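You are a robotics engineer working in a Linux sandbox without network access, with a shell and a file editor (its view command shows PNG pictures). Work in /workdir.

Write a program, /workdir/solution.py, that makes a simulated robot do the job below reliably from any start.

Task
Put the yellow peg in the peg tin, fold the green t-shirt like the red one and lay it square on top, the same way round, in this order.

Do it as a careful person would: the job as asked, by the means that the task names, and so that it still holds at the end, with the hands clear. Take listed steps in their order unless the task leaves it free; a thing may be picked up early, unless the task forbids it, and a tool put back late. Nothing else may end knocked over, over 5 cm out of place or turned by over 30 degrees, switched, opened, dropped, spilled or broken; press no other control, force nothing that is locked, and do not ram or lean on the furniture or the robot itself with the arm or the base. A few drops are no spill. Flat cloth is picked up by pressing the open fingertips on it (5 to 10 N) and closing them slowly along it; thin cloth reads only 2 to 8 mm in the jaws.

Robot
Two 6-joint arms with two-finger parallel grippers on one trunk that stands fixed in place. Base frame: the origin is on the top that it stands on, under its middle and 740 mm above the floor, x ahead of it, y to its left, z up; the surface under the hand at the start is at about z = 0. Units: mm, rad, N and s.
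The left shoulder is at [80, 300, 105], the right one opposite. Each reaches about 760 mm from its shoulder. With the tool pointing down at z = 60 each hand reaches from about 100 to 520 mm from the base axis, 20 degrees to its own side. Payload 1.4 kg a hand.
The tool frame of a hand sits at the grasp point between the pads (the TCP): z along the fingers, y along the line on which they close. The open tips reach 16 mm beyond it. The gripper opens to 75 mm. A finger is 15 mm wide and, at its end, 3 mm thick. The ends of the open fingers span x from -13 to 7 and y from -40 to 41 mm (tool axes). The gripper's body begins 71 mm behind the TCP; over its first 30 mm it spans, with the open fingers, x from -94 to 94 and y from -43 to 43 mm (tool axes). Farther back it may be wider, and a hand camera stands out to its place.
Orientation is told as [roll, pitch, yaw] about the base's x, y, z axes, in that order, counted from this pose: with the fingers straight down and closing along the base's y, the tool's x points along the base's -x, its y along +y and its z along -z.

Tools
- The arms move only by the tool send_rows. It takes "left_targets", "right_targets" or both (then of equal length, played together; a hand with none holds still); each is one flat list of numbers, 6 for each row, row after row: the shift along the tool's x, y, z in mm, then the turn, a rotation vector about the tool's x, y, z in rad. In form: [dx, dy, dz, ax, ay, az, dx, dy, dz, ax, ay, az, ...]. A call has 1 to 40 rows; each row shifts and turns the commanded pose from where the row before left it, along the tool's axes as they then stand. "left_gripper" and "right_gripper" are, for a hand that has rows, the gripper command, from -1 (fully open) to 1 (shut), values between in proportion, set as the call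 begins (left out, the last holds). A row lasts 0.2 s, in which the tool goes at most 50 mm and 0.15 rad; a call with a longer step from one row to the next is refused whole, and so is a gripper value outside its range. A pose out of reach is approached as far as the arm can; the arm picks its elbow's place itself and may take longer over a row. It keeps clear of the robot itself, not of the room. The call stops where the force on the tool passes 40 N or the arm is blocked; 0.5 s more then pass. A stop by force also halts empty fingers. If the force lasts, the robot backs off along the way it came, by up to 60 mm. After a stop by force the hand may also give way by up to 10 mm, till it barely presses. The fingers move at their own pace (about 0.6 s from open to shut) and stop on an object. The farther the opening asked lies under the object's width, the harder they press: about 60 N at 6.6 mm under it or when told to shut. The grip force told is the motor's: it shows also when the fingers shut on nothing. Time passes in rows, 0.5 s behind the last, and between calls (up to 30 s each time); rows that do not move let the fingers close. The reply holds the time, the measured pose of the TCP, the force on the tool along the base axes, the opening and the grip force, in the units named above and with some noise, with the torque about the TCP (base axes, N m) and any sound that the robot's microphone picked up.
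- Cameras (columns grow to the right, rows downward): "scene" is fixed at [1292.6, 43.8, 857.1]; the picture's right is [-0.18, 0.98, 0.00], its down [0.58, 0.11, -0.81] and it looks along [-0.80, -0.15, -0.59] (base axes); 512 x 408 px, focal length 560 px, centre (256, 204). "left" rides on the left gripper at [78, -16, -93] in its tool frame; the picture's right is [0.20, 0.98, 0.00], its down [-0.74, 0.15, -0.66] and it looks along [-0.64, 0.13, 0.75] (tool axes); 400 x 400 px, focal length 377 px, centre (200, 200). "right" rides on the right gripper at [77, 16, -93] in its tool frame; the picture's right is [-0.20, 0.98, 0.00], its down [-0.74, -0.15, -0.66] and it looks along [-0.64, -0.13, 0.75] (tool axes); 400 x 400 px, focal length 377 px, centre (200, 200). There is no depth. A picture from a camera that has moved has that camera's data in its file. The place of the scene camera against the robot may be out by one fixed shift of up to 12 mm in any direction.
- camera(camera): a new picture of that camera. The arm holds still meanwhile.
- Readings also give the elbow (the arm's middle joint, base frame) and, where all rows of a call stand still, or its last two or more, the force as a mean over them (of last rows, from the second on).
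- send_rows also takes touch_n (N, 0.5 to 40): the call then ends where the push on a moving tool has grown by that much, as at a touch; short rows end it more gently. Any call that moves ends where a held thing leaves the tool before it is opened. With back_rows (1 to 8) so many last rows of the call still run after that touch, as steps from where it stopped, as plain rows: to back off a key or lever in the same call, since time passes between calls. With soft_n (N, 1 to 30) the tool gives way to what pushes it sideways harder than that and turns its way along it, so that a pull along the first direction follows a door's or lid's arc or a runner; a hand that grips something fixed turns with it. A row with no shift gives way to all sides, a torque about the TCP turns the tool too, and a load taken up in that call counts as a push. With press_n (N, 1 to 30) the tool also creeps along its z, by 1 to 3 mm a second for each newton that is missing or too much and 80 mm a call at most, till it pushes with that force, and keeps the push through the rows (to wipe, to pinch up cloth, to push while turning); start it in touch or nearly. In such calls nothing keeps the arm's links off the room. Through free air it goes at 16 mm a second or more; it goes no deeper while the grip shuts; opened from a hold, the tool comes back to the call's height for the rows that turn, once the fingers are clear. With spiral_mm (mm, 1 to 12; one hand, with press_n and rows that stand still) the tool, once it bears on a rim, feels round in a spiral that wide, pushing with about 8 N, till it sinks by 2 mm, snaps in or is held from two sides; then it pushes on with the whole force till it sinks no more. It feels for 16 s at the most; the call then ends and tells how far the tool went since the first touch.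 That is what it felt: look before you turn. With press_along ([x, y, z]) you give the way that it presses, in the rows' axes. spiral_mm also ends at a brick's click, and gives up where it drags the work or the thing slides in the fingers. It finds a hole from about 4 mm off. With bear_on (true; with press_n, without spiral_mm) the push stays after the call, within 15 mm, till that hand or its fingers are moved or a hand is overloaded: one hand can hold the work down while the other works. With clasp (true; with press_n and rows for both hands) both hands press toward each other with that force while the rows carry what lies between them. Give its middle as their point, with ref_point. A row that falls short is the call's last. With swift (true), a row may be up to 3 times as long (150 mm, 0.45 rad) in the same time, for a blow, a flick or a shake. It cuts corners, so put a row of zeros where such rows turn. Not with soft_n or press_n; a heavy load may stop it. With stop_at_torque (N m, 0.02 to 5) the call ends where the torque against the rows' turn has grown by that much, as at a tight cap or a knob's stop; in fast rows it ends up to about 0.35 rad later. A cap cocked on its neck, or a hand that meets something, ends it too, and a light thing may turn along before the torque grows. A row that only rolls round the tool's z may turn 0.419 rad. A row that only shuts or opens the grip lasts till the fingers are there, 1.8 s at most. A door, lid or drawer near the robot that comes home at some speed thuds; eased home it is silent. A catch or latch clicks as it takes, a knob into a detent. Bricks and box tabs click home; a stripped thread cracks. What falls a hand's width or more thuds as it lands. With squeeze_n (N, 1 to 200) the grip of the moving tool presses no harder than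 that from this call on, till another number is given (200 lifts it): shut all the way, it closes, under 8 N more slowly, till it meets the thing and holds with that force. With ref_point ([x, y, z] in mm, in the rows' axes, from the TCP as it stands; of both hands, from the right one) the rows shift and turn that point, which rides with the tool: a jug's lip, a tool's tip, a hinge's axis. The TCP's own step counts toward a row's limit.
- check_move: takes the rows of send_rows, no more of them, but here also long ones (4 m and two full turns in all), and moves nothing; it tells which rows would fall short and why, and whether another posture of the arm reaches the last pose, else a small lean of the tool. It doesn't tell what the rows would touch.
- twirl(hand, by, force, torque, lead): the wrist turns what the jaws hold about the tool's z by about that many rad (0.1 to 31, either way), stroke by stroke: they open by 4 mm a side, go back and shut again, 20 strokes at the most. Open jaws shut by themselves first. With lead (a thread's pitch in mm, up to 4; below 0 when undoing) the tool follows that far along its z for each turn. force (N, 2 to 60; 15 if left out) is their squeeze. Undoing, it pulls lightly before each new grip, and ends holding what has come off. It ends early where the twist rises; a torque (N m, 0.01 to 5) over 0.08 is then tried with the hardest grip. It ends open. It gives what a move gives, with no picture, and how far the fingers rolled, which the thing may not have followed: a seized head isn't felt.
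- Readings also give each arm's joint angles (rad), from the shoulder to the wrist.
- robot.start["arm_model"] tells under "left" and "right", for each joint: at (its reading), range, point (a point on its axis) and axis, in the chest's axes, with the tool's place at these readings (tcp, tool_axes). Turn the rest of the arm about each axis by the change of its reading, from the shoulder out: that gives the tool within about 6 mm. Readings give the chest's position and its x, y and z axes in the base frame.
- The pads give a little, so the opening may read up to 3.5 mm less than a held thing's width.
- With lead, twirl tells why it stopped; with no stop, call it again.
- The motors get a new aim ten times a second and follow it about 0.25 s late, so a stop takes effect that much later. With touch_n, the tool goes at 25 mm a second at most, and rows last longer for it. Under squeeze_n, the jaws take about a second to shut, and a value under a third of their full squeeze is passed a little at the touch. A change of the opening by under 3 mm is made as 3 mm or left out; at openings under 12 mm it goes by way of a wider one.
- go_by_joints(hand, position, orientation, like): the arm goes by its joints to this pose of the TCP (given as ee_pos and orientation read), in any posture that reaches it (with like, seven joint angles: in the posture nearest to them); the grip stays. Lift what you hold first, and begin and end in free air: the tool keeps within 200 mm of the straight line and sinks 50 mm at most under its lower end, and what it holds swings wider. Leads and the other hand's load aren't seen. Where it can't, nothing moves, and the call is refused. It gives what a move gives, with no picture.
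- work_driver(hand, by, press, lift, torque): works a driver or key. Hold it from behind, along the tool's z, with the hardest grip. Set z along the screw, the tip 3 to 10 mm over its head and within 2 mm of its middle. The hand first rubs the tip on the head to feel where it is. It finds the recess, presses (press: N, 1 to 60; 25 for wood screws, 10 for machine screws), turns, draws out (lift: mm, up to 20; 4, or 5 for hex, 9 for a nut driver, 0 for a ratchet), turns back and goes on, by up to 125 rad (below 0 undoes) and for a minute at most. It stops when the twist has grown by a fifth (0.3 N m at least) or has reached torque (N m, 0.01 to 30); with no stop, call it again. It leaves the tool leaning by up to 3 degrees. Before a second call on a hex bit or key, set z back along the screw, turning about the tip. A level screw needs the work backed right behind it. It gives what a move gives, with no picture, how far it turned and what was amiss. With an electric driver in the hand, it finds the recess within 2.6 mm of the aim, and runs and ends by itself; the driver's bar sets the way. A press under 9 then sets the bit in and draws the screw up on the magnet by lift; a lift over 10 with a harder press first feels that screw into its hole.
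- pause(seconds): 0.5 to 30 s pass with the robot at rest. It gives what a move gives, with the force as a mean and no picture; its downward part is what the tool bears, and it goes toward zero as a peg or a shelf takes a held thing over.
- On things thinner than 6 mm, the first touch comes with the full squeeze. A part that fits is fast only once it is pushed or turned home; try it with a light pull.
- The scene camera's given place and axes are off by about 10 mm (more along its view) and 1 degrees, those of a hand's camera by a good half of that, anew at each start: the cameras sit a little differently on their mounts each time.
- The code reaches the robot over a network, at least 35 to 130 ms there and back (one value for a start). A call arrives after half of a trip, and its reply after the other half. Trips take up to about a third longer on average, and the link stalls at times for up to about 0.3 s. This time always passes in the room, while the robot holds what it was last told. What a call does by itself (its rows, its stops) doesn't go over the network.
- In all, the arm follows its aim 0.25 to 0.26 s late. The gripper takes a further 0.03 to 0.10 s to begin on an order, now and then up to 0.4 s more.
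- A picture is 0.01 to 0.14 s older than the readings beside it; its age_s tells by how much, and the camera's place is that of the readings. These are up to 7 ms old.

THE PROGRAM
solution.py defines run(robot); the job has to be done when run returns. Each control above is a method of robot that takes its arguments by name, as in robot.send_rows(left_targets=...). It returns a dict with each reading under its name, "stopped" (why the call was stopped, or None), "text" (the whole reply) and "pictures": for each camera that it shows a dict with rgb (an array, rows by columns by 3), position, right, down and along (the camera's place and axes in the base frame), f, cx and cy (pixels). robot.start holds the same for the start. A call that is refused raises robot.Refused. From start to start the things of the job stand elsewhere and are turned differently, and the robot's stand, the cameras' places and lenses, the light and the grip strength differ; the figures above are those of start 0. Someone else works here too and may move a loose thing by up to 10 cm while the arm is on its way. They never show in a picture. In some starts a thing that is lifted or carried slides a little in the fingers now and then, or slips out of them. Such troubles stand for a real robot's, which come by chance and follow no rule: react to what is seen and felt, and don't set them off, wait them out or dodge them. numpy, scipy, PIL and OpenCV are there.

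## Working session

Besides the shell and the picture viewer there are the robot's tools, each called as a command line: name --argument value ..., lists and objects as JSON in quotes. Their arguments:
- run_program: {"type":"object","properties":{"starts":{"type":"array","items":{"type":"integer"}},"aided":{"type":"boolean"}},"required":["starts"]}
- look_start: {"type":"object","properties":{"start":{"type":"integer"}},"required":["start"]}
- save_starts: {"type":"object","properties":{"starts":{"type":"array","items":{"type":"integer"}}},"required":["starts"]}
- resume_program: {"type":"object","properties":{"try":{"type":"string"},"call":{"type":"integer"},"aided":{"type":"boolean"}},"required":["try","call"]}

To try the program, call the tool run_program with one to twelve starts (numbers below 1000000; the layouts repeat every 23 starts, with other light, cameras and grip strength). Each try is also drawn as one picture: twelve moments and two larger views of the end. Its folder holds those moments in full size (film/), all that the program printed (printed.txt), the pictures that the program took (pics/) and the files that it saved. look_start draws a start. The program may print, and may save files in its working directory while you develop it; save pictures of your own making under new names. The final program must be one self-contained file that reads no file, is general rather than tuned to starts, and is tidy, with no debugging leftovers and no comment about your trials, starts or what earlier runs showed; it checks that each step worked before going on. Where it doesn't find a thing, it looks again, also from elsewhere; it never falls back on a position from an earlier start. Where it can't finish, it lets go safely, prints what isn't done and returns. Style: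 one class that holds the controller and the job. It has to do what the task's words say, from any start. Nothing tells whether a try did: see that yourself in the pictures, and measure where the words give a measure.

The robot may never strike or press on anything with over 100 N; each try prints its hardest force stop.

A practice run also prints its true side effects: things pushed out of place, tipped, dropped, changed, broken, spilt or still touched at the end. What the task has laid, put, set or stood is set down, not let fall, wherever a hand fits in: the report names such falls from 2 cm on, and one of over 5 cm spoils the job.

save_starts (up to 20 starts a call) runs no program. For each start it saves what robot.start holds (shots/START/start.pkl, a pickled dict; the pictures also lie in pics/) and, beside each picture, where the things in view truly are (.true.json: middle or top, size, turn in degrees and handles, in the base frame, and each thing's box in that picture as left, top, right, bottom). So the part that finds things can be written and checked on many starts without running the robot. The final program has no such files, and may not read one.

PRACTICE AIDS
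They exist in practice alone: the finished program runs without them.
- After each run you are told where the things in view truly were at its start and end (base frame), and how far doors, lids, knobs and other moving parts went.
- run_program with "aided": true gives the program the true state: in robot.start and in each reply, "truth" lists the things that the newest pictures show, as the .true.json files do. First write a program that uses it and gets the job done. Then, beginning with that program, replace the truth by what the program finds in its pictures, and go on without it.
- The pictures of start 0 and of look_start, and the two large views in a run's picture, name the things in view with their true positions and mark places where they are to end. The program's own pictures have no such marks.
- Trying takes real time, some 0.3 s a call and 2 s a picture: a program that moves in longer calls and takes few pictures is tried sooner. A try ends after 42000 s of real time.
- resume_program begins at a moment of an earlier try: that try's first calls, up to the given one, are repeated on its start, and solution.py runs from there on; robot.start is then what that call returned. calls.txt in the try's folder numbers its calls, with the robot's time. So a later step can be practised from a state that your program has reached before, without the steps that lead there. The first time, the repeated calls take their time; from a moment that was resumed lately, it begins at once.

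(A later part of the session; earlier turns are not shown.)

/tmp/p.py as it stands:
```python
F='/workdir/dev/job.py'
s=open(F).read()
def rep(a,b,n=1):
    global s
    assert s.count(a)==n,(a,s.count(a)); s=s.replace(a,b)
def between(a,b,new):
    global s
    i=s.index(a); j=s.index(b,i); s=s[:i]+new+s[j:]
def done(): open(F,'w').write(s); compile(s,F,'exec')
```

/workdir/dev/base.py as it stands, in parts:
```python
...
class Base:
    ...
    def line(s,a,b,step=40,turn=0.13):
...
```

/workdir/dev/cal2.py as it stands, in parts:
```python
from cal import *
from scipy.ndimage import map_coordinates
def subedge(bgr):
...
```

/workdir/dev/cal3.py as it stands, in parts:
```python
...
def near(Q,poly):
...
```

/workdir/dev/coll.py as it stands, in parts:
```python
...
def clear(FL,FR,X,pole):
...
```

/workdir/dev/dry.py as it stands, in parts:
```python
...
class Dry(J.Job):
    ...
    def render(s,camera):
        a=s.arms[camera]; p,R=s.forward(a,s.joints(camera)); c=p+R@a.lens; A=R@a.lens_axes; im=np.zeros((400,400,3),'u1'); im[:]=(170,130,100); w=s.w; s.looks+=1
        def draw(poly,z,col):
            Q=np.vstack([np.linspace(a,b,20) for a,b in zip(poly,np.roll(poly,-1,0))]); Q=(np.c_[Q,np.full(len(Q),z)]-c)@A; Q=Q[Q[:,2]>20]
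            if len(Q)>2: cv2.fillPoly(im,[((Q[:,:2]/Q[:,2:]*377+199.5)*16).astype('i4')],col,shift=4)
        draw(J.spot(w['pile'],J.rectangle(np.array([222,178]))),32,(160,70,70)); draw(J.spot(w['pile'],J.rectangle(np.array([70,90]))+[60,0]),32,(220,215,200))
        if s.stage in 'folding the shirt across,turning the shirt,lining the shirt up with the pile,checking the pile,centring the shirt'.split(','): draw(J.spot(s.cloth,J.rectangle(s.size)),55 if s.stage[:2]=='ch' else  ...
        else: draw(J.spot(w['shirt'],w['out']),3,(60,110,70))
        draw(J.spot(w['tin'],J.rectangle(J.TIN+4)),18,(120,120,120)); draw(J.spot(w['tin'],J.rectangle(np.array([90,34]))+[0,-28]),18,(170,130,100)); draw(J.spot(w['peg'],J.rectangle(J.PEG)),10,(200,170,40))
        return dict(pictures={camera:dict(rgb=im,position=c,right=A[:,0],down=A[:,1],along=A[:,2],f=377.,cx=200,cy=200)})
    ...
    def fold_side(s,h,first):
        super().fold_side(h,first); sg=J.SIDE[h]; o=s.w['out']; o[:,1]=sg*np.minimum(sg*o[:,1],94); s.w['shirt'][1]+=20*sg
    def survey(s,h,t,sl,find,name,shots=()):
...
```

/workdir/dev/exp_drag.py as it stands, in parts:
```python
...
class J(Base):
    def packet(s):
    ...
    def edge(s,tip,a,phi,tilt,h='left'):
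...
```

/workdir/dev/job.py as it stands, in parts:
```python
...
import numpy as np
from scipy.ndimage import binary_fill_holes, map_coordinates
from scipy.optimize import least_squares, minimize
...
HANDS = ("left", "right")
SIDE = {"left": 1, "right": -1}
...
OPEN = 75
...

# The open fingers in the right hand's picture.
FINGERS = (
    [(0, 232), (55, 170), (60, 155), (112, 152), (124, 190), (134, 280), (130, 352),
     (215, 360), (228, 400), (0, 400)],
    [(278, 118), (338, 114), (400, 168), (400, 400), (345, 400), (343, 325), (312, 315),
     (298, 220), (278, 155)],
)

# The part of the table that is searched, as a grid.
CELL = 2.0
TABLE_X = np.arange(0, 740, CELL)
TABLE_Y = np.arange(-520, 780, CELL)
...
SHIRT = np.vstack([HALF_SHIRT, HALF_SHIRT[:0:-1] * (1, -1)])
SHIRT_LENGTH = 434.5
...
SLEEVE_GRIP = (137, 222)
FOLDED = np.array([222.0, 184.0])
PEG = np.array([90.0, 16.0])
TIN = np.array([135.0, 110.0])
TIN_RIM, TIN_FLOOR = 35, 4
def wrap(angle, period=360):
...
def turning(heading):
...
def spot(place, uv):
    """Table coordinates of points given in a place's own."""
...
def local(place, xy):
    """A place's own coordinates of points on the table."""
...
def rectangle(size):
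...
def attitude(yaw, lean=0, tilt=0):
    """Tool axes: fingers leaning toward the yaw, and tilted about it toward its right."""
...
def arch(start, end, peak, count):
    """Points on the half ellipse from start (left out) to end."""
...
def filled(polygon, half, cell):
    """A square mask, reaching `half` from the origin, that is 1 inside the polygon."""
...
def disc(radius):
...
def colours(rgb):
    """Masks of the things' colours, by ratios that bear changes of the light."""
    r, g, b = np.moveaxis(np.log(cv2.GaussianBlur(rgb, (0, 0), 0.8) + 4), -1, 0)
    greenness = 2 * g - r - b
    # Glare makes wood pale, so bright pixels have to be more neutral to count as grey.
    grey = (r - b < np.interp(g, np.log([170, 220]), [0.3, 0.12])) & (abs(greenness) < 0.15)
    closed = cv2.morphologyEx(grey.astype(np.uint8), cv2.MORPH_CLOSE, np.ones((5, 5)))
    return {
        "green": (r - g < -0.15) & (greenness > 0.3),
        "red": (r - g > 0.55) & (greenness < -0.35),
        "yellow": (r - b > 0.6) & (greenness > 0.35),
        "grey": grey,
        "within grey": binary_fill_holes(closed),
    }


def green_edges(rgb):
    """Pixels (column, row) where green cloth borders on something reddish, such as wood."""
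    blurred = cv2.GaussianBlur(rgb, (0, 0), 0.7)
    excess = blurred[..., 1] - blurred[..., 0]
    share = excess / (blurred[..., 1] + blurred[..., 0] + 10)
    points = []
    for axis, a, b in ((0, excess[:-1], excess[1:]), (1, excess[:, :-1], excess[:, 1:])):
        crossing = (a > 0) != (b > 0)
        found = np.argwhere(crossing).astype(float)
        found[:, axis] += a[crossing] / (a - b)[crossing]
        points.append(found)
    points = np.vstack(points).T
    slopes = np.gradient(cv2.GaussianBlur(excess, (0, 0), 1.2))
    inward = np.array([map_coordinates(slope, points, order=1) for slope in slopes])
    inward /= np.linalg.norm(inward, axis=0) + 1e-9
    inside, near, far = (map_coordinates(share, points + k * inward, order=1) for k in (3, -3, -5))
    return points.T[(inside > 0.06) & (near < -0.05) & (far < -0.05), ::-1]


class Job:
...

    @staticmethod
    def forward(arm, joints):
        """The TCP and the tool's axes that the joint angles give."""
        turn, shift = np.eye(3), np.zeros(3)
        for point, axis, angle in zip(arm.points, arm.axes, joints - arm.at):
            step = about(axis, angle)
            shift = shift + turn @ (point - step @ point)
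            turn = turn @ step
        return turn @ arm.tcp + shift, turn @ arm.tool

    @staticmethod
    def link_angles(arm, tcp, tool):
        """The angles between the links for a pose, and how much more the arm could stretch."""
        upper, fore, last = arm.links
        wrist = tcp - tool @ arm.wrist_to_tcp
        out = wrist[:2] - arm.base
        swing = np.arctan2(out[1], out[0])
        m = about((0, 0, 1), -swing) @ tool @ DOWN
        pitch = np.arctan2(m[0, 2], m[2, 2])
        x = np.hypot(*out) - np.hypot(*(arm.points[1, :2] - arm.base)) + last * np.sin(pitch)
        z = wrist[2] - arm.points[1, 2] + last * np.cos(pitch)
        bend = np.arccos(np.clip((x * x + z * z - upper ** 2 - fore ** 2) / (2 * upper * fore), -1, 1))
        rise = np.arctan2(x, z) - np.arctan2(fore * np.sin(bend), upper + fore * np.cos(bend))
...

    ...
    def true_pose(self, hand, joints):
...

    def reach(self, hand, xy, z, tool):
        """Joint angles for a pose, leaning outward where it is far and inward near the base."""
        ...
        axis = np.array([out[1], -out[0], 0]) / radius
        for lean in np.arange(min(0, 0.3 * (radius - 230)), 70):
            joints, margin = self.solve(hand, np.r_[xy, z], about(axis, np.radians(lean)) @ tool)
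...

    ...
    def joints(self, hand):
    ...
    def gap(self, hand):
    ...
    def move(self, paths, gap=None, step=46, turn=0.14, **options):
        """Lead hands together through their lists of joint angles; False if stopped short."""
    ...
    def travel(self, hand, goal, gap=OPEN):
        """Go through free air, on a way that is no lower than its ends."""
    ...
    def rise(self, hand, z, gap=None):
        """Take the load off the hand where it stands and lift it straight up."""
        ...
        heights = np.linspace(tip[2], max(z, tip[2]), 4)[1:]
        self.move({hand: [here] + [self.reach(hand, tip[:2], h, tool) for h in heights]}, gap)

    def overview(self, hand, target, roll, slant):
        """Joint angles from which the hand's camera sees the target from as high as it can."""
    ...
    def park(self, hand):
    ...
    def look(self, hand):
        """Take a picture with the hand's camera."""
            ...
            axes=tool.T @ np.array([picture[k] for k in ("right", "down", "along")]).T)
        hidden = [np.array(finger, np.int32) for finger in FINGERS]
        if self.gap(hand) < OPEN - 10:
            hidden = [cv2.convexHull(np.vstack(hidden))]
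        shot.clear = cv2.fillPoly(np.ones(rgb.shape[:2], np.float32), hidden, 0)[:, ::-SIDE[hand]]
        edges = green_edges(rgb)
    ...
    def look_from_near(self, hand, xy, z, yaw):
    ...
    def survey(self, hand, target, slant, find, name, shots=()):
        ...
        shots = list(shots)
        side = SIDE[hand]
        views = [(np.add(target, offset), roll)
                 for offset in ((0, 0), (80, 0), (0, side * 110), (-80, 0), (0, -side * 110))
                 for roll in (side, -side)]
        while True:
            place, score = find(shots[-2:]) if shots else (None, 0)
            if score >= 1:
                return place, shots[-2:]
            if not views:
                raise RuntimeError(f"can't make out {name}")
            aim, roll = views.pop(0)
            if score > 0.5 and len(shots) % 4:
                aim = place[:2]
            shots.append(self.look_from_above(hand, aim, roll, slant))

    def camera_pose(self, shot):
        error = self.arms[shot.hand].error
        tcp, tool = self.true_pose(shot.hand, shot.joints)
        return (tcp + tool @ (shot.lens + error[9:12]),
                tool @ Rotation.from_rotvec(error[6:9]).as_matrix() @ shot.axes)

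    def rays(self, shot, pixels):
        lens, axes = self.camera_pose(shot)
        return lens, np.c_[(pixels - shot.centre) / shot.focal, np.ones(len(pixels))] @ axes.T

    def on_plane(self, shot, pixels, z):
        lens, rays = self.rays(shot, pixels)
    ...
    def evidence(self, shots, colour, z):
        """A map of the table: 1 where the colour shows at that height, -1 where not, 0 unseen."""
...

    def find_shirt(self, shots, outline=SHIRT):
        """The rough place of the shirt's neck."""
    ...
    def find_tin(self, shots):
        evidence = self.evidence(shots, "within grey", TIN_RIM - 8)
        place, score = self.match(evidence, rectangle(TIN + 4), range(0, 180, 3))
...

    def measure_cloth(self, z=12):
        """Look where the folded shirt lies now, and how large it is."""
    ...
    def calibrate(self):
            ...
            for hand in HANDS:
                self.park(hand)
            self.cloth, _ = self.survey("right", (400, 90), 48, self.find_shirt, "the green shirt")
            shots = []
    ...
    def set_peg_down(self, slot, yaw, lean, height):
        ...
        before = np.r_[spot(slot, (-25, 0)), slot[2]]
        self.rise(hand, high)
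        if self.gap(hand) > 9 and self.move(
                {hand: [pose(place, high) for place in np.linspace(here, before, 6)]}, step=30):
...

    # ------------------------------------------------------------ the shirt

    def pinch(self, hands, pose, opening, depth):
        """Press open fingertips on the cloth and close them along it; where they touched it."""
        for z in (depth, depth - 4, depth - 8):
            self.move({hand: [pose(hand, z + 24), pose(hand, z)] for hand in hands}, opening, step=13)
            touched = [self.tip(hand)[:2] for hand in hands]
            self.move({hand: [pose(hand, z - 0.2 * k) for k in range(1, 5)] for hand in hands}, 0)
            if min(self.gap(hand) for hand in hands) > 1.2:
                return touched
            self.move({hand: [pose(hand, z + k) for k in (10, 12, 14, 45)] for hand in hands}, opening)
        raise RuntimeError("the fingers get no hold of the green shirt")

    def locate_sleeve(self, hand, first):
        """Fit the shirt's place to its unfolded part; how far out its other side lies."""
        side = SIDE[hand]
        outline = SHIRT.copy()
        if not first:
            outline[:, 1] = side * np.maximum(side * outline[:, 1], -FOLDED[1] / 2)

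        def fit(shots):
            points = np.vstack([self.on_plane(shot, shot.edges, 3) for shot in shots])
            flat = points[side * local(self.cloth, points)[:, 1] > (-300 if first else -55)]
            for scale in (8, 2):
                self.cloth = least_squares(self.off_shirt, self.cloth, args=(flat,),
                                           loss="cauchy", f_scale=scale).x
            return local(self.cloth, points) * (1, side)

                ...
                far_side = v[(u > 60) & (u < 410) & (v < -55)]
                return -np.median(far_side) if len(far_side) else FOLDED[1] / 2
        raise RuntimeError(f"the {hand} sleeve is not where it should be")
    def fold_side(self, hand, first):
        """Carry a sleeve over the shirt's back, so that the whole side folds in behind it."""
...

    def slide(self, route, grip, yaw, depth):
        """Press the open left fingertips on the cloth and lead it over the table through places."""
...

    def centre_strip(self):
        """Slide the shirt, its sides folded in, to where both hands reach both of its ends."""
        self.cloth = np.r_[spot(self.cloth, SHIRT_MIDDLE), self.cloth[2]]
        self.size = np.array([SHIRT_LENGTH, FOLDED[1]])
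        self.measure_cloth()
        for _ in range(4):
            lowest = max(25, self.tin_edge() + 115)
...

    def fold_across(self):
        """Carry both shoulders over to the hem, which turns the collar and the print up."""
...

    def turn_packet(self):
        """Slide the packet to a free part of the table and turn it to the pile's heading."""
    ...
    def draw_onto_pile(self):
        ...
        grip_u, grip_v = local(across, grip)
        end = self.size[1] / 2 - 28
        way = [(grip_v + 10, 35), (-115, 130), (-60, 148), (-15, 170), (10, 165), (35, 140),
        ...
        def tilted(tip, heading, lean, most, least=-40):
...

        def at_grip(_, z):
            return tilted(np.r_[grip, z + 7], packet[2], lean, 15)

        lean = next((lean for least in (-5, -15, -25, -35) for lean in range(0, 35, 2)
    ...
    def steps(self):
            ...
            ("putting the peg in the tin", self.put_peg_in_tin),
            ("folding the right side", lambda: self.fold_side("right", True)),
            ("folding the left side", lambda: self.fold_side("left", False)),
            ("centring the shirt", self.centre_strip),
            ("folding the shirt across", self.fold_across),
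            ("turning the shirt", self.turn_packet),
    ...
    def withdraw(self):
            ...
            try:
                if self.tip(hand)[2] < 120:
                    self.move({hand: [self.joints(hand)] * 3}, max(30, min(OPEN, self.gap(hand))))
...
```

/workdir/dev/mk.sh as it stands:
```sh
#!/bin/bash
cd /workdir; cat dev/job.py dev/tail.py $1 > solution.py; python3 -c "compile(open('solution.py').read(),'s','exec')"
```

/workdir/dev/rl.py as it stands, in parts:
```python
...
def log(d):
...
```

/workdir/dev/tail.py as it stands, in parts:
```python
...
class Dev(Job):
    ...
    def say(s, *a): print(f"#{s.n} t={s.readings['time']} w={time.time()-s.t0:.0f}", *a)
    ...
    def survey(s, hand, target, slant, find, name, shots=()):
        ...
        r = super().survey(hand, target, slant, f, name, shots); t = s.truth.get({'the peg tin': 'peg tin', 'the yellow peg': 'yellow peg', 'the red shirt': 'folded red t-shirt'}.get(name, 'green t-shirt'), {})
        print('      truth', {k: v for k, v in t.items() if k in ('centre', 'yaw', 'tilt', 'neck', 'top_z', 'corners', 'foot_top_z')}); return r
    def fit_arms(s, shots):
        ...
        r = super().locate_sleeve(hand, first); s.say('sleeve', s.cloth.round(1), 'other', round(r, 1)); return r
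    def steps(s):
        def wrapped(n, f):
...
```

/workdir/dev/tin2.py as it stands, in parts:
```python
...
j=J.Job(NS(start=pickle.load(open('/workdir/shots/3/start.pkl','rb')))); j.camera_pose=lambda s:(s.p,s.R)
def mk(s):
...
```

View /workdir/view/t.png

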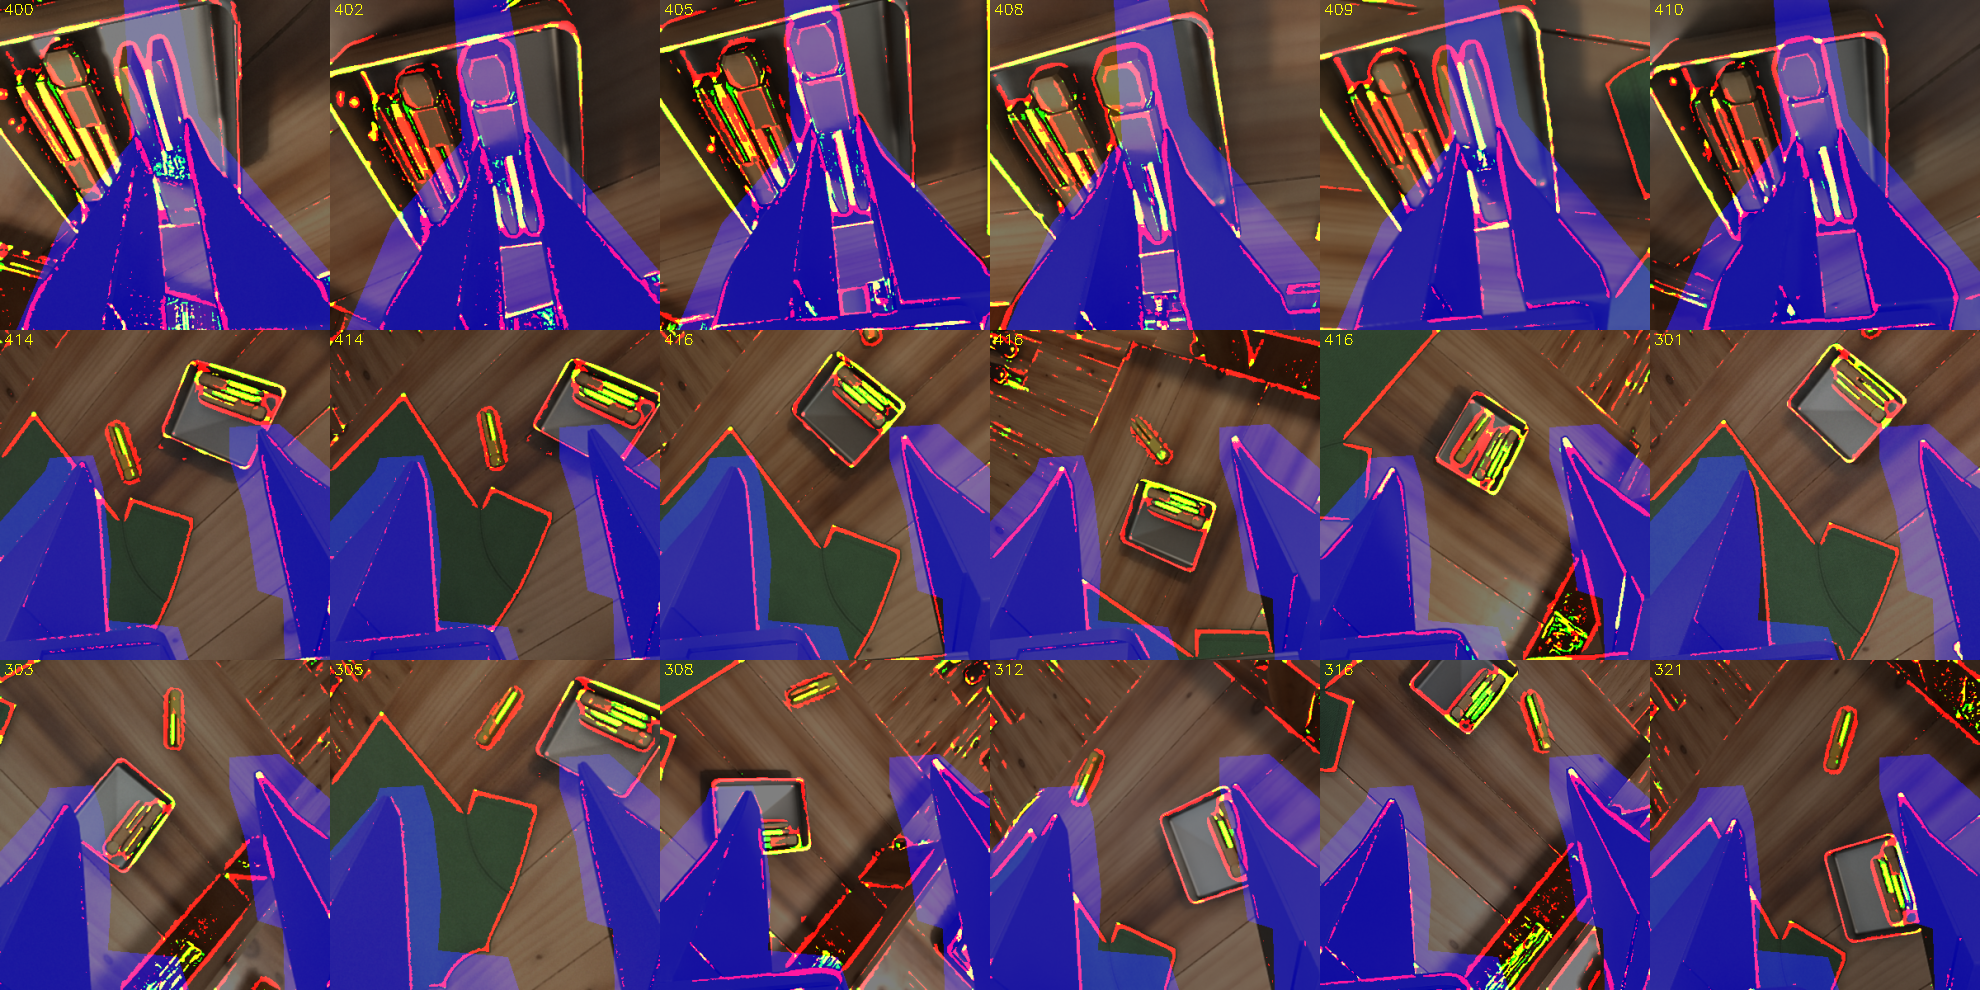

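```bash
cd /workdir/dev; cat > tin3.py <<'E'
from tin2 import *
from job import *
def rimscore(sh,headings,near=None,within=0,T=None):
    ev=cv2.dilate(np.maximum(j.evidence(sh,'rim',35),0),np.ones((2,2),'u1') if 0 else disc(2)); best=(None,-1); other=-1
    allowed=np.ones(ev.shape,bool) if near is None else np.hypot(TABLE_X[:,None]-near[0],TABLE_Y-near[1])<=within
    for h in headings:
        inside=filled(rectangle(TIN-2)@turning(h),110,CELL).astype('f4'); line=inside-cv2.erode(inside,disc(2)); around=cv2.dilate(inside,disc(14))-cv2.dilate(inside,disc(4))
        sc=cv2.filter2D(ev,-1,line/line.sum()-around/around.sum(),borderType=cv2.BORDER_CONSTANT); sc=np.where(allowed,sc,-1); i,k=np.unravel_index(sc.argmax(),sc.shape)
        if sc[i,k]>best[1]: best=(np.array([TABLE_X[i],TABLE_Y[k],h]),float(sc[i,k]))
        if T is not None:
            if abs(wrap(h-T[2],180))<12: sc[np.hypot(TABLE_X[:,None]-T[0],TABLE_Y-T[1])<18]=-1
            other=max(other,sc.max())
    return best,other
for s in sorted(S,key=lambda s:not s['held']):
    sh=mk(s); r,g,b=np.moveaxis(np.log(cv2.GaussianBlur(sh.rgb,(0,0),0.8)+4),-1,0); m=b-r; sh.colours['rim']=(m-cv2.GaussianBlur(m,(0,0),4)>.05)&~sh.colours['green']
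    t=time.time(); T=s['T']; (p,sc),o=rimscore([sh],range(0,180,3),T=T); d=np.r_[p[:2]-T[:2],wrap(p[2]-T[2],180)].round().astype(int)
    print(s['n'],'H' if s['held'] else '',*d,'%.2f/%.2f'%(sc,o),end=' | ')
print(time.time()-t)
E
python3 tin3.py
```

```text
400 H -3 5 1 0.39/0.30 | 402 H -1 1 -2 0.41/0.31 | 405 H 2 0 0 0.43/0.35 | 408 H -3 -2 0 0.36/0.27 | 409 H -2 0 2 0.45/0.32 | 410 H 4 -2 -1 0.43/0.35 | 412 H -3 1 0 0.49/0.35 | 414 H 2 -1 2 0.39/0.34 | 416 H 2 5 0 0.45/0.32 | 417 H 2 4 1 0.49/0.35 | 418 H 4 3 0 0.36/0.31 | 420 H -1 -4 2 0.34/0.28 | 400  3 -3 1 0.69/0.46 | 400  3 -5 1 0.94/0.50 | 400  377 293 -50 0.39/0.39 | 400  1 -5 1 0.94/0.47 | 400  375 265 -50 0.35/0.35 | 402  -3 1 -2 0.73/0.42 | 402  -3 -1 -2 0.90/0.53 | 402  -3 -1 -2 0.90/0.52 | 402  -3 -1 -2 0.89/0.51 | 402  -3 -1 -2 0.94/0.51 | 405  0 -4 0 0.95/0.51 | 405  0 -4 0 0.93/0.51 | 405  0 -2 0 0.94/0.57 | 405  2 -2 0 0.97/0.51 | 405  2 -4 0 0.96/0.51 | 408  -1 2 0 0.47/0.38 | 408  -1 0 0 0.96/0.57 | 408  1 0 0 0.97/0.60 | 408  1 0 0 0.95/0.57 | 408  1 0 0 0.96/0.55 | 409  2 -2 2 0.97/0.49 | 409  2 -2 2 0.94/0.54 | 410  0 -4 -1 0.66/0.43 | 410  -2 -4 -1 0.75/0.44 | 410  -4 -6 -1 0.80/0.45 | 410  -2 -4 -1 0.73/0.44 | 410  -2 -6 -1 0.81/0.46 | 412  3 -7 0 0.92/0.51 | 412  3 -5 0 0.95/0.57 | 414  2 -1 2 0.78/0.47 | 414  2 -3 2 0.91/0.53 | 414  2 -1 2 0.68/0.48 | 414  2 -1 2 0.91/0.63 | 416  2 -1 0 0.94/0.59 | 416  0 -3 0 0.90/0.51 | 416  2 -3 0 0.94/0.59 | 416  2 -3 0 0.94/0.64 | 416  2 -3 0 0.92/0.56 | 417  0 -4 1 0.72/0.49 | 417  2 -4 1 0.91/0.52 | 417  0 -4 1 0.91/0.53 | 417  -2 -2 1 0.70/0.45 | 417  0 -4 1 0.91/0.55 | 418  2 -3 0 0.67/0.41 | 418  2 -3 3 0.68/0.48 | 418  2 -3 3 0.69/0.47 | 418  2 -3 3 0.79/0.53 | 420  3 -2 2 0.72/0.44 | 420  1 0 2 0.89/0.48 | 420  3 -4 2 0.94/0.50 | 420  1 0 2 0.87/0.47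 | 420  3 -2 2 0.64/0.45 | 299  2 1 2 0.77/0.50 | 299  4 1 2 0.82/0.50 | 300  1 -5 1 0.73/0.44 | 300  1 -7 1 0.91/0.48 | 301  0 -5 0 0.95/0.52 | 301  0 -5 0 0.86/0.54 | 303  0 -3 0 0.84/0.45 | 303  0 -3 0 0.67/0.47 | 304  2 -7 0 0.56/0.42 | 304  390 -57 6 0.46/0.46 | 305  3 -2 -1 0.60/0.47 | 305  -1 2 2 0.96/0.50 | 308  1 -5 -2 0.54/0.42 | 308  -1 -1 1 0.63/0.44 | 309  0 -3 -1 0.79/0.42 | 309  -2 -1 -1 0.66/0.41 | 312  2 -1 1 0.62/0.44 | 312  2 3 1 0.51/0.40 | 316  -5 0 0 0.44/0.35 | 316  -3 4 0 0.61/0.51 | 319  -2 0 2 0.81/0.46 | 319  0 0 -1 0.87/0.48 | 321  2 -4 0 0.62/0.46 | 321  0 0 0 0.50/0.47 | 0.6863911151885986
```

```bash
cd /workdir/dev; cp job.py job_023.py; python3 - <<'E'
exec(open('/tmp/p.py').read())
rep('''# The open fingers in the right hand's picture.
''','''# What the fingers hide in the right hand's picture, open and holding the peg.
''')
rep('''     (298, 220), (278, 155)],
)
''','''     (298, 220), (278, 155)],
)
HOLDING = ([(150, 0), (215, 0), (240, 140), (400, 330), (400, 400), (20, 400), (75, 270), (160, 170)],)
''')
rep("FOLDED = np.array([222.0, 184.0])\n","FOLD_LINE = 89\nFOLDED = np.array([222.0, 184.0])\n")
between('''    greenness = 2 * g - r - b''','''def green_edges''','''    greenness, blueness = 2 * g - r - b, b - r
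    green = (r - g < -0.15) & (greenness > 0.3)
    return {
        "green": green,
        "red": (r - g > 0.55) & (greenness < -0.35),
        "yellow": (blueness < -0.6) & (greenness > 0.35),
        "grey": (blueness > -0.3) & (abs(greenness) < 0.15),
        "rim": (blueness - cv2.GaussianBlur(blueness, (0, 0), 4) > 0.05) & ~green,
    }


''')
rep("from scipy.ndimage import binary_fill_holes, map_coordinates","from scipy.ndimage import map_coordinates")
rep('''    def reach(self, hand, xy, z, tool):''','''    def reach(self, hand, xy, z, tool, inward=0.3):''')
rep("min(0, 0.3 * (radius - 230))","min(0, inward * (radius - 230))")
rep("[self.reach(hand, tip[:2], h, tool) for h in heights]","[self.reach(hand, tip[:2], h, tool, 0) for h in heights]")
between('''        hidden = [np.array(finger''','''        shot.clear =''','''        hidden = [np.array(part, np.int32) for part in (FINGERS if self.gap(hand) > 60 else HOLDING)]
''')
rep('''            if score > 0.5 and len(shots) % 4:
                aim = place[:2]
''','''            if score > 0.7 and len(shots) % 4 in (1, 2):
                aim = place[:2]
''')
between('''    @staticmethod
    def match(''','''    @staticmethod
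    def sample''','''    @staticmethod
    def match(evidence, outline, headings, rim=12, hollow=False):
        """The place where a solid or hollow shape fits a map best, and how well: 1 at the most."""
        if hollow:
            evidence = cv2.dilate(np.maximum(evidence, 0), disc(2))
        else:
            evidence = cv2.morphologyEx(evidence, cv2.MORPH_CLOSE, disc(22)) / 2
        half = np.linalg.norm(outline, axis=1).max() + rim + CELL
        best = (None, -np.inf)
        for heading in headings:
            inside = filled(outline @ turning(heading), half, CELL).astype(np.float32)
            around = cv2.dilate(inside, disc(rim)) - cv2.dilate(inside, disc(4 * hollow))
            if hollow:
                inside -= cv2.erode(inside, disc(2))
            kernel = inside / inside.sum() - around / around.sum()
            score = cv2.filter2D(evidence, -1, kernel, borderType=cv2.BORDER_CONSTANT)
            i, j = np.unravel_index(score.argmax(), score.shape)
            if score[i, j] > best[1]:
                best = (np.array([TABLE_X[i], TABLE_Y[j], heading]), float(score[i, j]))
        return best

''')
rep('''    def find_shirt(self, shots, outline=SHIRT):''','''    def fit_shirt(self, place, points):
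        """The place near the given one where the flat shirt's outline runs through the points."""
        for scale in (8, 2):
            place = least_squares(self.off_shirt, place, args=(points,), loss="cauchy", f_scale=scale).x
        return place

    def find_shirt(self, shots, outline=SHIRT):''')
between('''        evidence = self.evidence(shots, "within grey", TIN_RIM - 8)''','''    def measure_cloth''','''        evidence = np.max([self.evidence([shot], "rim", TIN_RIM) for shot in shots], axis=0)
        place, score = self.match(evidence, rectangle(TIN - 2), range(0, 180, 3), rim=14, hollow=True)
        return place, score / 0.68

''')
between('''        self.rise(hand, high)
        if self.gap(hand) > 9''','''    # ------------------------------------------------------------ the shirt''','''        way = [pose(place, high) for place in np.linspace(here, before, 6)]
        self.rise(hand, high)
        if self.gap(hand) > 9 and self.move({hand: way}, step=30):
            seen, score = self.find_tin([self.look(hand)])
            if score > 0.35 and np.hypot(*(seen - self.tin)[:2]) < 15:
                slot[:2] += (seen - self.tin)[:2] / 2
                self.move({hand: [pose(slot, high)] * 2}, step=15)
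                slot[:2] += slot[:2] - self.tip(hand)[:2]
                self.move({hand: [pose(slot, height + TIN_FLOOR - 2)] * 2}, step=10)
            elif self.move({hand: way[::-1]}, step=30):
                self.move({hand: [pose(here, height - 2)] * 2}, step=10)
        self.move({hand: [self.arms[hand].aim] * 3}, 28, squeeze_n=200)

''')
between('''    def pinch(self''','''    def locate_sleeve''','''    def pinch(self, hands, pose, opening, depth):
        """Press open fingertips on the cloth and close them along it; where each hand touched it.

        `pose` gives a hand's joint angles for a height and a further way in from the cloth's edge.
        """
        touched = {}
        for z, further in ((depth, 0), (depth - 2, 7), (depth - 5, 14), (depth - 8, 7)):
            def paths(*heights):
                return {hand: [pose(hand, z + h, further) for h in heights] for hand in hands}

            self.move(paths(24, 0), opening, step=13)
            touched.update({hand: self.tip(hand)[:2] for hand in hands})
            self.move(paths(-0.2, -0.4, -0.6, -0.8), 0)
            hands = [hand for hand in hands if self.gap(hand) < 1.2]
            if not hands:
                return touched
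            self.move(paths(14, 24, 45), opening)
        raise RuntimeError("the fingers get no hold of the green shirt")

''')
rep("side * outline[:, 1], -FOLDED[1] / 2)","side * outline[:, 1], -FOLD_LINE)")
rep('''            for scale in (8, 2):
                self.cloth = least_squares(self.off_shirt, self.cloth, args=(flat,),
                                           loss="cauchy", f_scale=scale).x
''','''            self.cloth = self.fit_shirt(self.cloth, flat)
''')
rep("if len(far_side) else FOLDED[1] / 2","if len(far_side) else FOLD_LINE")
between('''        side = SIDE[hand]
        other_line = self.locate_sleeve''','''    def slide(''','''        side = SIDE[hand]
        grip_u, grip_v = SLEEVE_GRIP

        def pose(u, v, z):
            return self.reach(hand, spot(self.cloth, (u, side * v)), z, attitude(self.cloth[2]))

        for _ in range(3):
            spare = FOLD_LINE - self.locate_sleeve(hand, first)
            if not first and abs(spare) > 30:
                raise RuntimeError("the first side of the green shirt hasn't stayed folded")
            line = FOLD_LINE + (0 if first else np.clip(spare, -8, 8))
            self.travel(hand, pose(grip_u, grip_v, 50), 40)
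            touched = self.pinch([hand], lambda _, z, further: pose(grip_u, grip_v - further, z), 40, -8)
            u, v = local(self.cloth, touched[hand]) * (1, side)
            end_u, end_v = u - 17, 2 * line - v + 44
            way = [(u, v, 14)] + arch((u, v, 14), (end_u, end_v, 16), 58, 6)
            if self.move({hand: [pose(*point) for point in way]}, step=140, turn=0.42, swift=True):
                away = ((3, 17), (9, 17), (25, 18), (45, 22), (60, 35), (65, 70))
                self.move({hand: [pose(end_u, end_v - on, z) for on, z in away]}, 18)
                self.rise(hand, 110)
                self.park(hand)
                return
            self.let_go(hand)
        raise RuntimeError(f"the {hand} sleeve keeps slipping from the fingers")

''')
rep('''        self.size = np.array([SHIRT_LENGTH, FOLDED[1]])
        self.measure_cloth()
''','''        self.size = np.array([SHIRT_LENGTH, 2 * FOLD_LINE])
        self.measure_cloth()
        if np.any(abs(self.size - (SHIRT_LENGTH, 2 * FOLD_LINE)) > 35):
            raise RuntimeError("the sides of the green shirt haven't stayed folded")
''')
between('''    def fold_across(self):''','''    def turn_packet''','''    def locate_neck(self, hand, neck):
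        """The neck's place as the hand sees it from beside its shoulder, or None if it isn't there."""
        side = SIDE[hand]
        shot = self.look_from_near(hand, spot(neck, (30, side * 130)), 122, neck[2] - side * 100)
        points = self.on_plane(shot, shot.edges, 3)
        u, v = local(neck, points).T
        points = points[(u < 30) & (abs(v) < FOLD_LINE - 14)]
        if len(points) < 50:
            return None
        place = self.fit_shirt(neck, points)
        return place if np.all(abs(place - neck) < (25, 25, 12)) else None

    def fold_across(self):
        """Carry both shoulders over to the hem, which turns the collar and the print up."""
        grip_u, grip_v = 12, 72

        def pose(hand, u, v, z):
            side = SIDE[hand]
            tool = attitude(neck[2] - side * np.interp(u, (0, 200), (100, 90)), 28,
                            -side * np.interp(u, (50, 200), (5, 0)))
            return self.reach(hand, spot(neck, (u, side * v)), z, tool, 0)

        def own(hand, xy):
            return local(neck, xy) * (1, SIDE[hand])

        def at_grip(hand, z, further=0):
            return pose(hand, *own(hand, spot(seen[hand], (grip_u + further, SIDE[hand] * grip_v))), z)

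        def together(ways, gap=None):
            return self.move({hand: [pose(hand, *point) for point in ways[hand]] for hand in HANDS}, gap)

        for _ in range(3):
            self.centre_strip()
            neck = np.r_[spot(self.cloth, (self.size[0] / 2 - SHIRT_LENGTH, 0)), self.cloth[2]]
            seen = {}
            for hand in HANDS:
                seen[hand] = self.locate_neck(hand, neck)
                self.travel(hand, pose(hand, 60, 150, 90), 46)
            if all(place is not None for place in seen.values()):
                self.move({hand: [at_grip(hand, 50)] for hand in HANDS})
                touched = self.pinch(HANDS, at_grip, 46, -3)
                hem = SHIRT_LENGTH + np.mean([local(neck, seen[hand][:2])[0] for hand in HANDS])
                ways = {}
                for hand in HANDS:
                    u, v = own(hand, touched[hand])
                    end = (hem - 3 - local(seen[hand], touched[hand])[0], v + 3, 22)
                    ways[hand] = [(u, v, 16)] + arch((u, v, 14), end, 90, 15)
                if together(ways):
                    break
            for hand in HANDS:
                self.let_go(hand)
            self.park("right")
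            self.measure_cloth()
        else:
            raise RuntimeError("the shoulders can't be carried to the hem")
        away = np.array([(3, 0, 0), (9, 0, 0), (25, 0, 1), (40, 0, 11), (45, 0, 48), (0, 90, 68)])
        together({hand: ways[hand][-1] + away for hand in HANDS}, 20)
        self.park("right")
        self.cloth = np.r_[spot(neck, (SHIRT_LENGTH - FOLDED[0] / 2 + 15, 0)), neck[2] + 180]
        self.size = FOLDED
        self.measure_cloth()
        if np.any(abs(self.size - FOLDED) > 40):
            raise RuntimeError("the green shirt hasn't folded to the size of the red one")

''')
rep('''    def centre_strip(self):
        """Slide the shirt, its sides folded in, to where both hands reach both of its ends."""
''','''    def fold_sides(self):
        self.fold_side("right", True)
        self.fold_side("left", False)
''')
rep('''            raise RuntimeError("the sides of the green shirt haven't stayed folded")
''','''            raise RuntimeError("the sides of the green shirt haven't stayed folded")

    def centre_strip(self):
        """Slide the shirt, its sides folded in, to where both hands reach both of its ends."""
''')
i=s.index("    def fold_sides(self):"); k=s.index("    def centre_strip(self):"); blk=s[i:k]; s=s[:i]+s[k:]
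rep("    def slide(self, route",blk+"    def slide(self, route")
rep('''            ("folding the right side", lambda: self.fold_side("right", True)),
            ("folding the left side", lambda: self.fold_side("left", False)),
            ("centring the shirt", self.centre_strip),
''','''            ("folding the sides in", self.fold_sides),
''')
rep("end = self.size[1] / 2 - 28","end = self.size[1] / 2 - 36")
rep('''        def at_grip(_, z):
            return tilted(np.r_[grip, z + 7], packet[2], lean, 15)
''','''        def at_grip(_, z, further=0):
            return tilted(np.r_[grip - further * turning(packet[2])[1], z + 7], packet[2], lean, 15)
''')
rep('''    def overview(self''','''    def let_go(self, hand):
        """Lower what the hand still holds till it touches, open the fingers and lift them clear."""
        tip, tool = self.tip(hand), self.true_pose(hand, self.joints(hand))[1]
        if 1.2 < self.gap(hand) < 17 and tip[2] > 25:
            self.move({hand: [self.reach(hand, tip[:2], 12, tool, 0)]}, step=10, touch_n=12)
        self.move({hand: [self.joints(hand)] * 3}, np.clip(self.gap(hand), 30, OPEN), squeeze_n=200)
        self.rise(hand, 130)

    def overview(self''')
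between('''                if self.tip(hand)[2] < 120:''','''                self.park(hand)
            except''','''                if self.tip(hand)[2] < 120 or self.gap(hand) < 17:
                    self.let_go(hand)
''')
done()
E
python3 - <<'E'
s=open('/workdir/dev/dry.py').read()
s=s.replace("if s.stage in 'folding the shirt across,turning the shirt,lining the shirt up with the pile,checking the pile,centring the shirt'.split(','): draw(","if s.size is not None and s.size[0]>300: o=J.SHIRT-J.SHIRT_MIDDLE; o[:,1]=np.clip(o[:,1],-89,89); draw(J.spot(s.cloth,o),3,(60,110,70))\n        elif s.size is not None: draw(")
s=s.replace("draw(J.spot(w['tin'],J.rectangle(J.TIN+4)),18,(120,120,120))","draw(J.spot(w['tin'],J.rectangle(J.TIN)),35,(120,120,120))").replace("np.minimum(sg*o[:,1],94)","np.minimum(sg*o[:,1],89)")
open('/workdir/dev/dry.py','w').write(s)
E
cd /workdir; time python3 dev/dry.py -v 9 2>&1 | tail -50
```

```text
== 9
      the green shirt [127. 153.  -3.] 1.44
  looking over the table: t=56.2 cpu=4.3 looks=9
      the peg tin [ 308. -226.  138.] 1.23
      the yellow peg [ 524. -136.  168.] 0.88
      the yellow peg [ 522. -134.  164.] 1.44
      the peg tin [ 306. -228.  141.] 1.44
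      the yellow peg [ 322. -212.  136.] 1.35
  putting the peg in the tin: t=86.6 cpu=4.0 looks=15
      the shirt [125. 151.  -3.] 1.18
      the shirt [127. 131.  -3.] 1.08
      the folded shirt [338. 120.  -3. 432. 175.] 1
  folding the sides in: t=139.6 cpu=1.8 looks=20
      the folded shirt [367.  56.  -0. 432. 176.] 1
      the folded shirt [487.  56. 180. 224. 185.] 1
  folding the shirt across: t=185.4 cpu=0.7 looks=24
      the red shirt [226. 560.  16.] 0.73
      the red shirt [226. 560.  17.] 1.07
      the folded shirt [400. 150.   4. 225. 187.] 1
  turning the shirt: t=217.0 cpu=1.1 looks=27
      the red shirt [226. 560.  17.] 0.94
      the red shirt [226. 560.  17.] 1.11
      the folded shirt [292. 345.  18. 226. 187.] 1
      the red shirt [226. 560.  17.] 0.94
      the red shirt [226. 560.  17.] 1.11
  lining the shirt up with the pile: t=251.8 cpu=2.0 looks=32
  laying the shirt on the pile: t=265.8 cpu=0.0 looks=32
      the folded shirt [226. 560.  17. 227. 188.] 1
  checking the pile: t=271.0 cpu=0.3 looks=33
The peg is in the tin and the green shirt lies folded on the red one.
  time 280.2 looks 33
real	0m15.035s
user	0m19.612s
sys	0m0.201s
```

```bash
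cd /workdir; python3 - <<'E'
s=open('dev/tail.py').read()
s=s.replace("    def steps(s):",'''    def locate_neck(s, hand, neck):
        r = super().locate_neck(hand, neck); s.say('neck', hand, neck.round(1), None if r is None else (r - neck).round(1)); return r
    def find_tin(s, shots):
        r = super().find_tin(shots)
        if s.gap('right') < 30 and len(shots) == 1: s.say('held tin', r[0], round(r[1], 2))
        return r
    def check_pile(s):
        try: super().check_pile()
        finally:
            pickle.dump(dict(cloth=s.cloth, size=s.size, pile=s.pile), open('end.pkl', 'wb')); s.stage = 'side'
            try:
                a = np.r_[s.pile[:2], wrap(s.pile[2], 180)]; s.travel('left', s.reach('left', spot(a, (0, -120)), 135, attitude(a[2] + 90, 20))); s.look('left')
            except RuntimeError: pass
    def steps(s):''')
s=s.replace("print('      truth', {k","t and print('      truth', {k").replace("'top_z', 'corners',","'top_z', 'own_corners',")
open('dev/tail.py','w').write(s)
E
(python3 dev/dry.py 0 1 2 3 4 5 6 7 8 10 11 > /tmp/d1.txt 2>&1 &  python3 dev/dry.py 12 13 14 15 16 17 18 19 20 21 22 > /tmp/d2.txt 2>&1; wait); cat /tmp/d1.txt /tmp/d2.txt | grep -v -e 'The peg is in' | awk '/==/{printf "\n"} {printf "%s ",$0}' | cut -c1-330; dev/mk.sh
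```

```text
== 0   time 259.4 looks 30 
== 1   time 262.0 looks 33 
== 2   time 287.4 looks 35 
== 3   time 248.6 looks 29 
== 4   time 267.2 looks 31 
== 5   time 285.4 looks 33 
== 6   time 270.0 looks 32 
== 7   time 271.2 looks 31 
== 8   time 273.0 looks 31 
== 10   time 264.6 looks 30 
== 11   time 263.0 looks 32 
== 12   time 264.2 looks 32 
== 13   time 274.0 looks 32 
== 14   time 281.4 looks 34 
== 15   time 275.0 looks 32 
== 16   time 263.6 looks 30 
== 17   time 287.6 looks 33 
== 18   time 259.0 looks 30 
== 19   time 272.0 looks 32 
== 20   time 280.4 looks 33 
== 21   time 276.2 looks 32 
== 22   time 286.8 looks 33 
```

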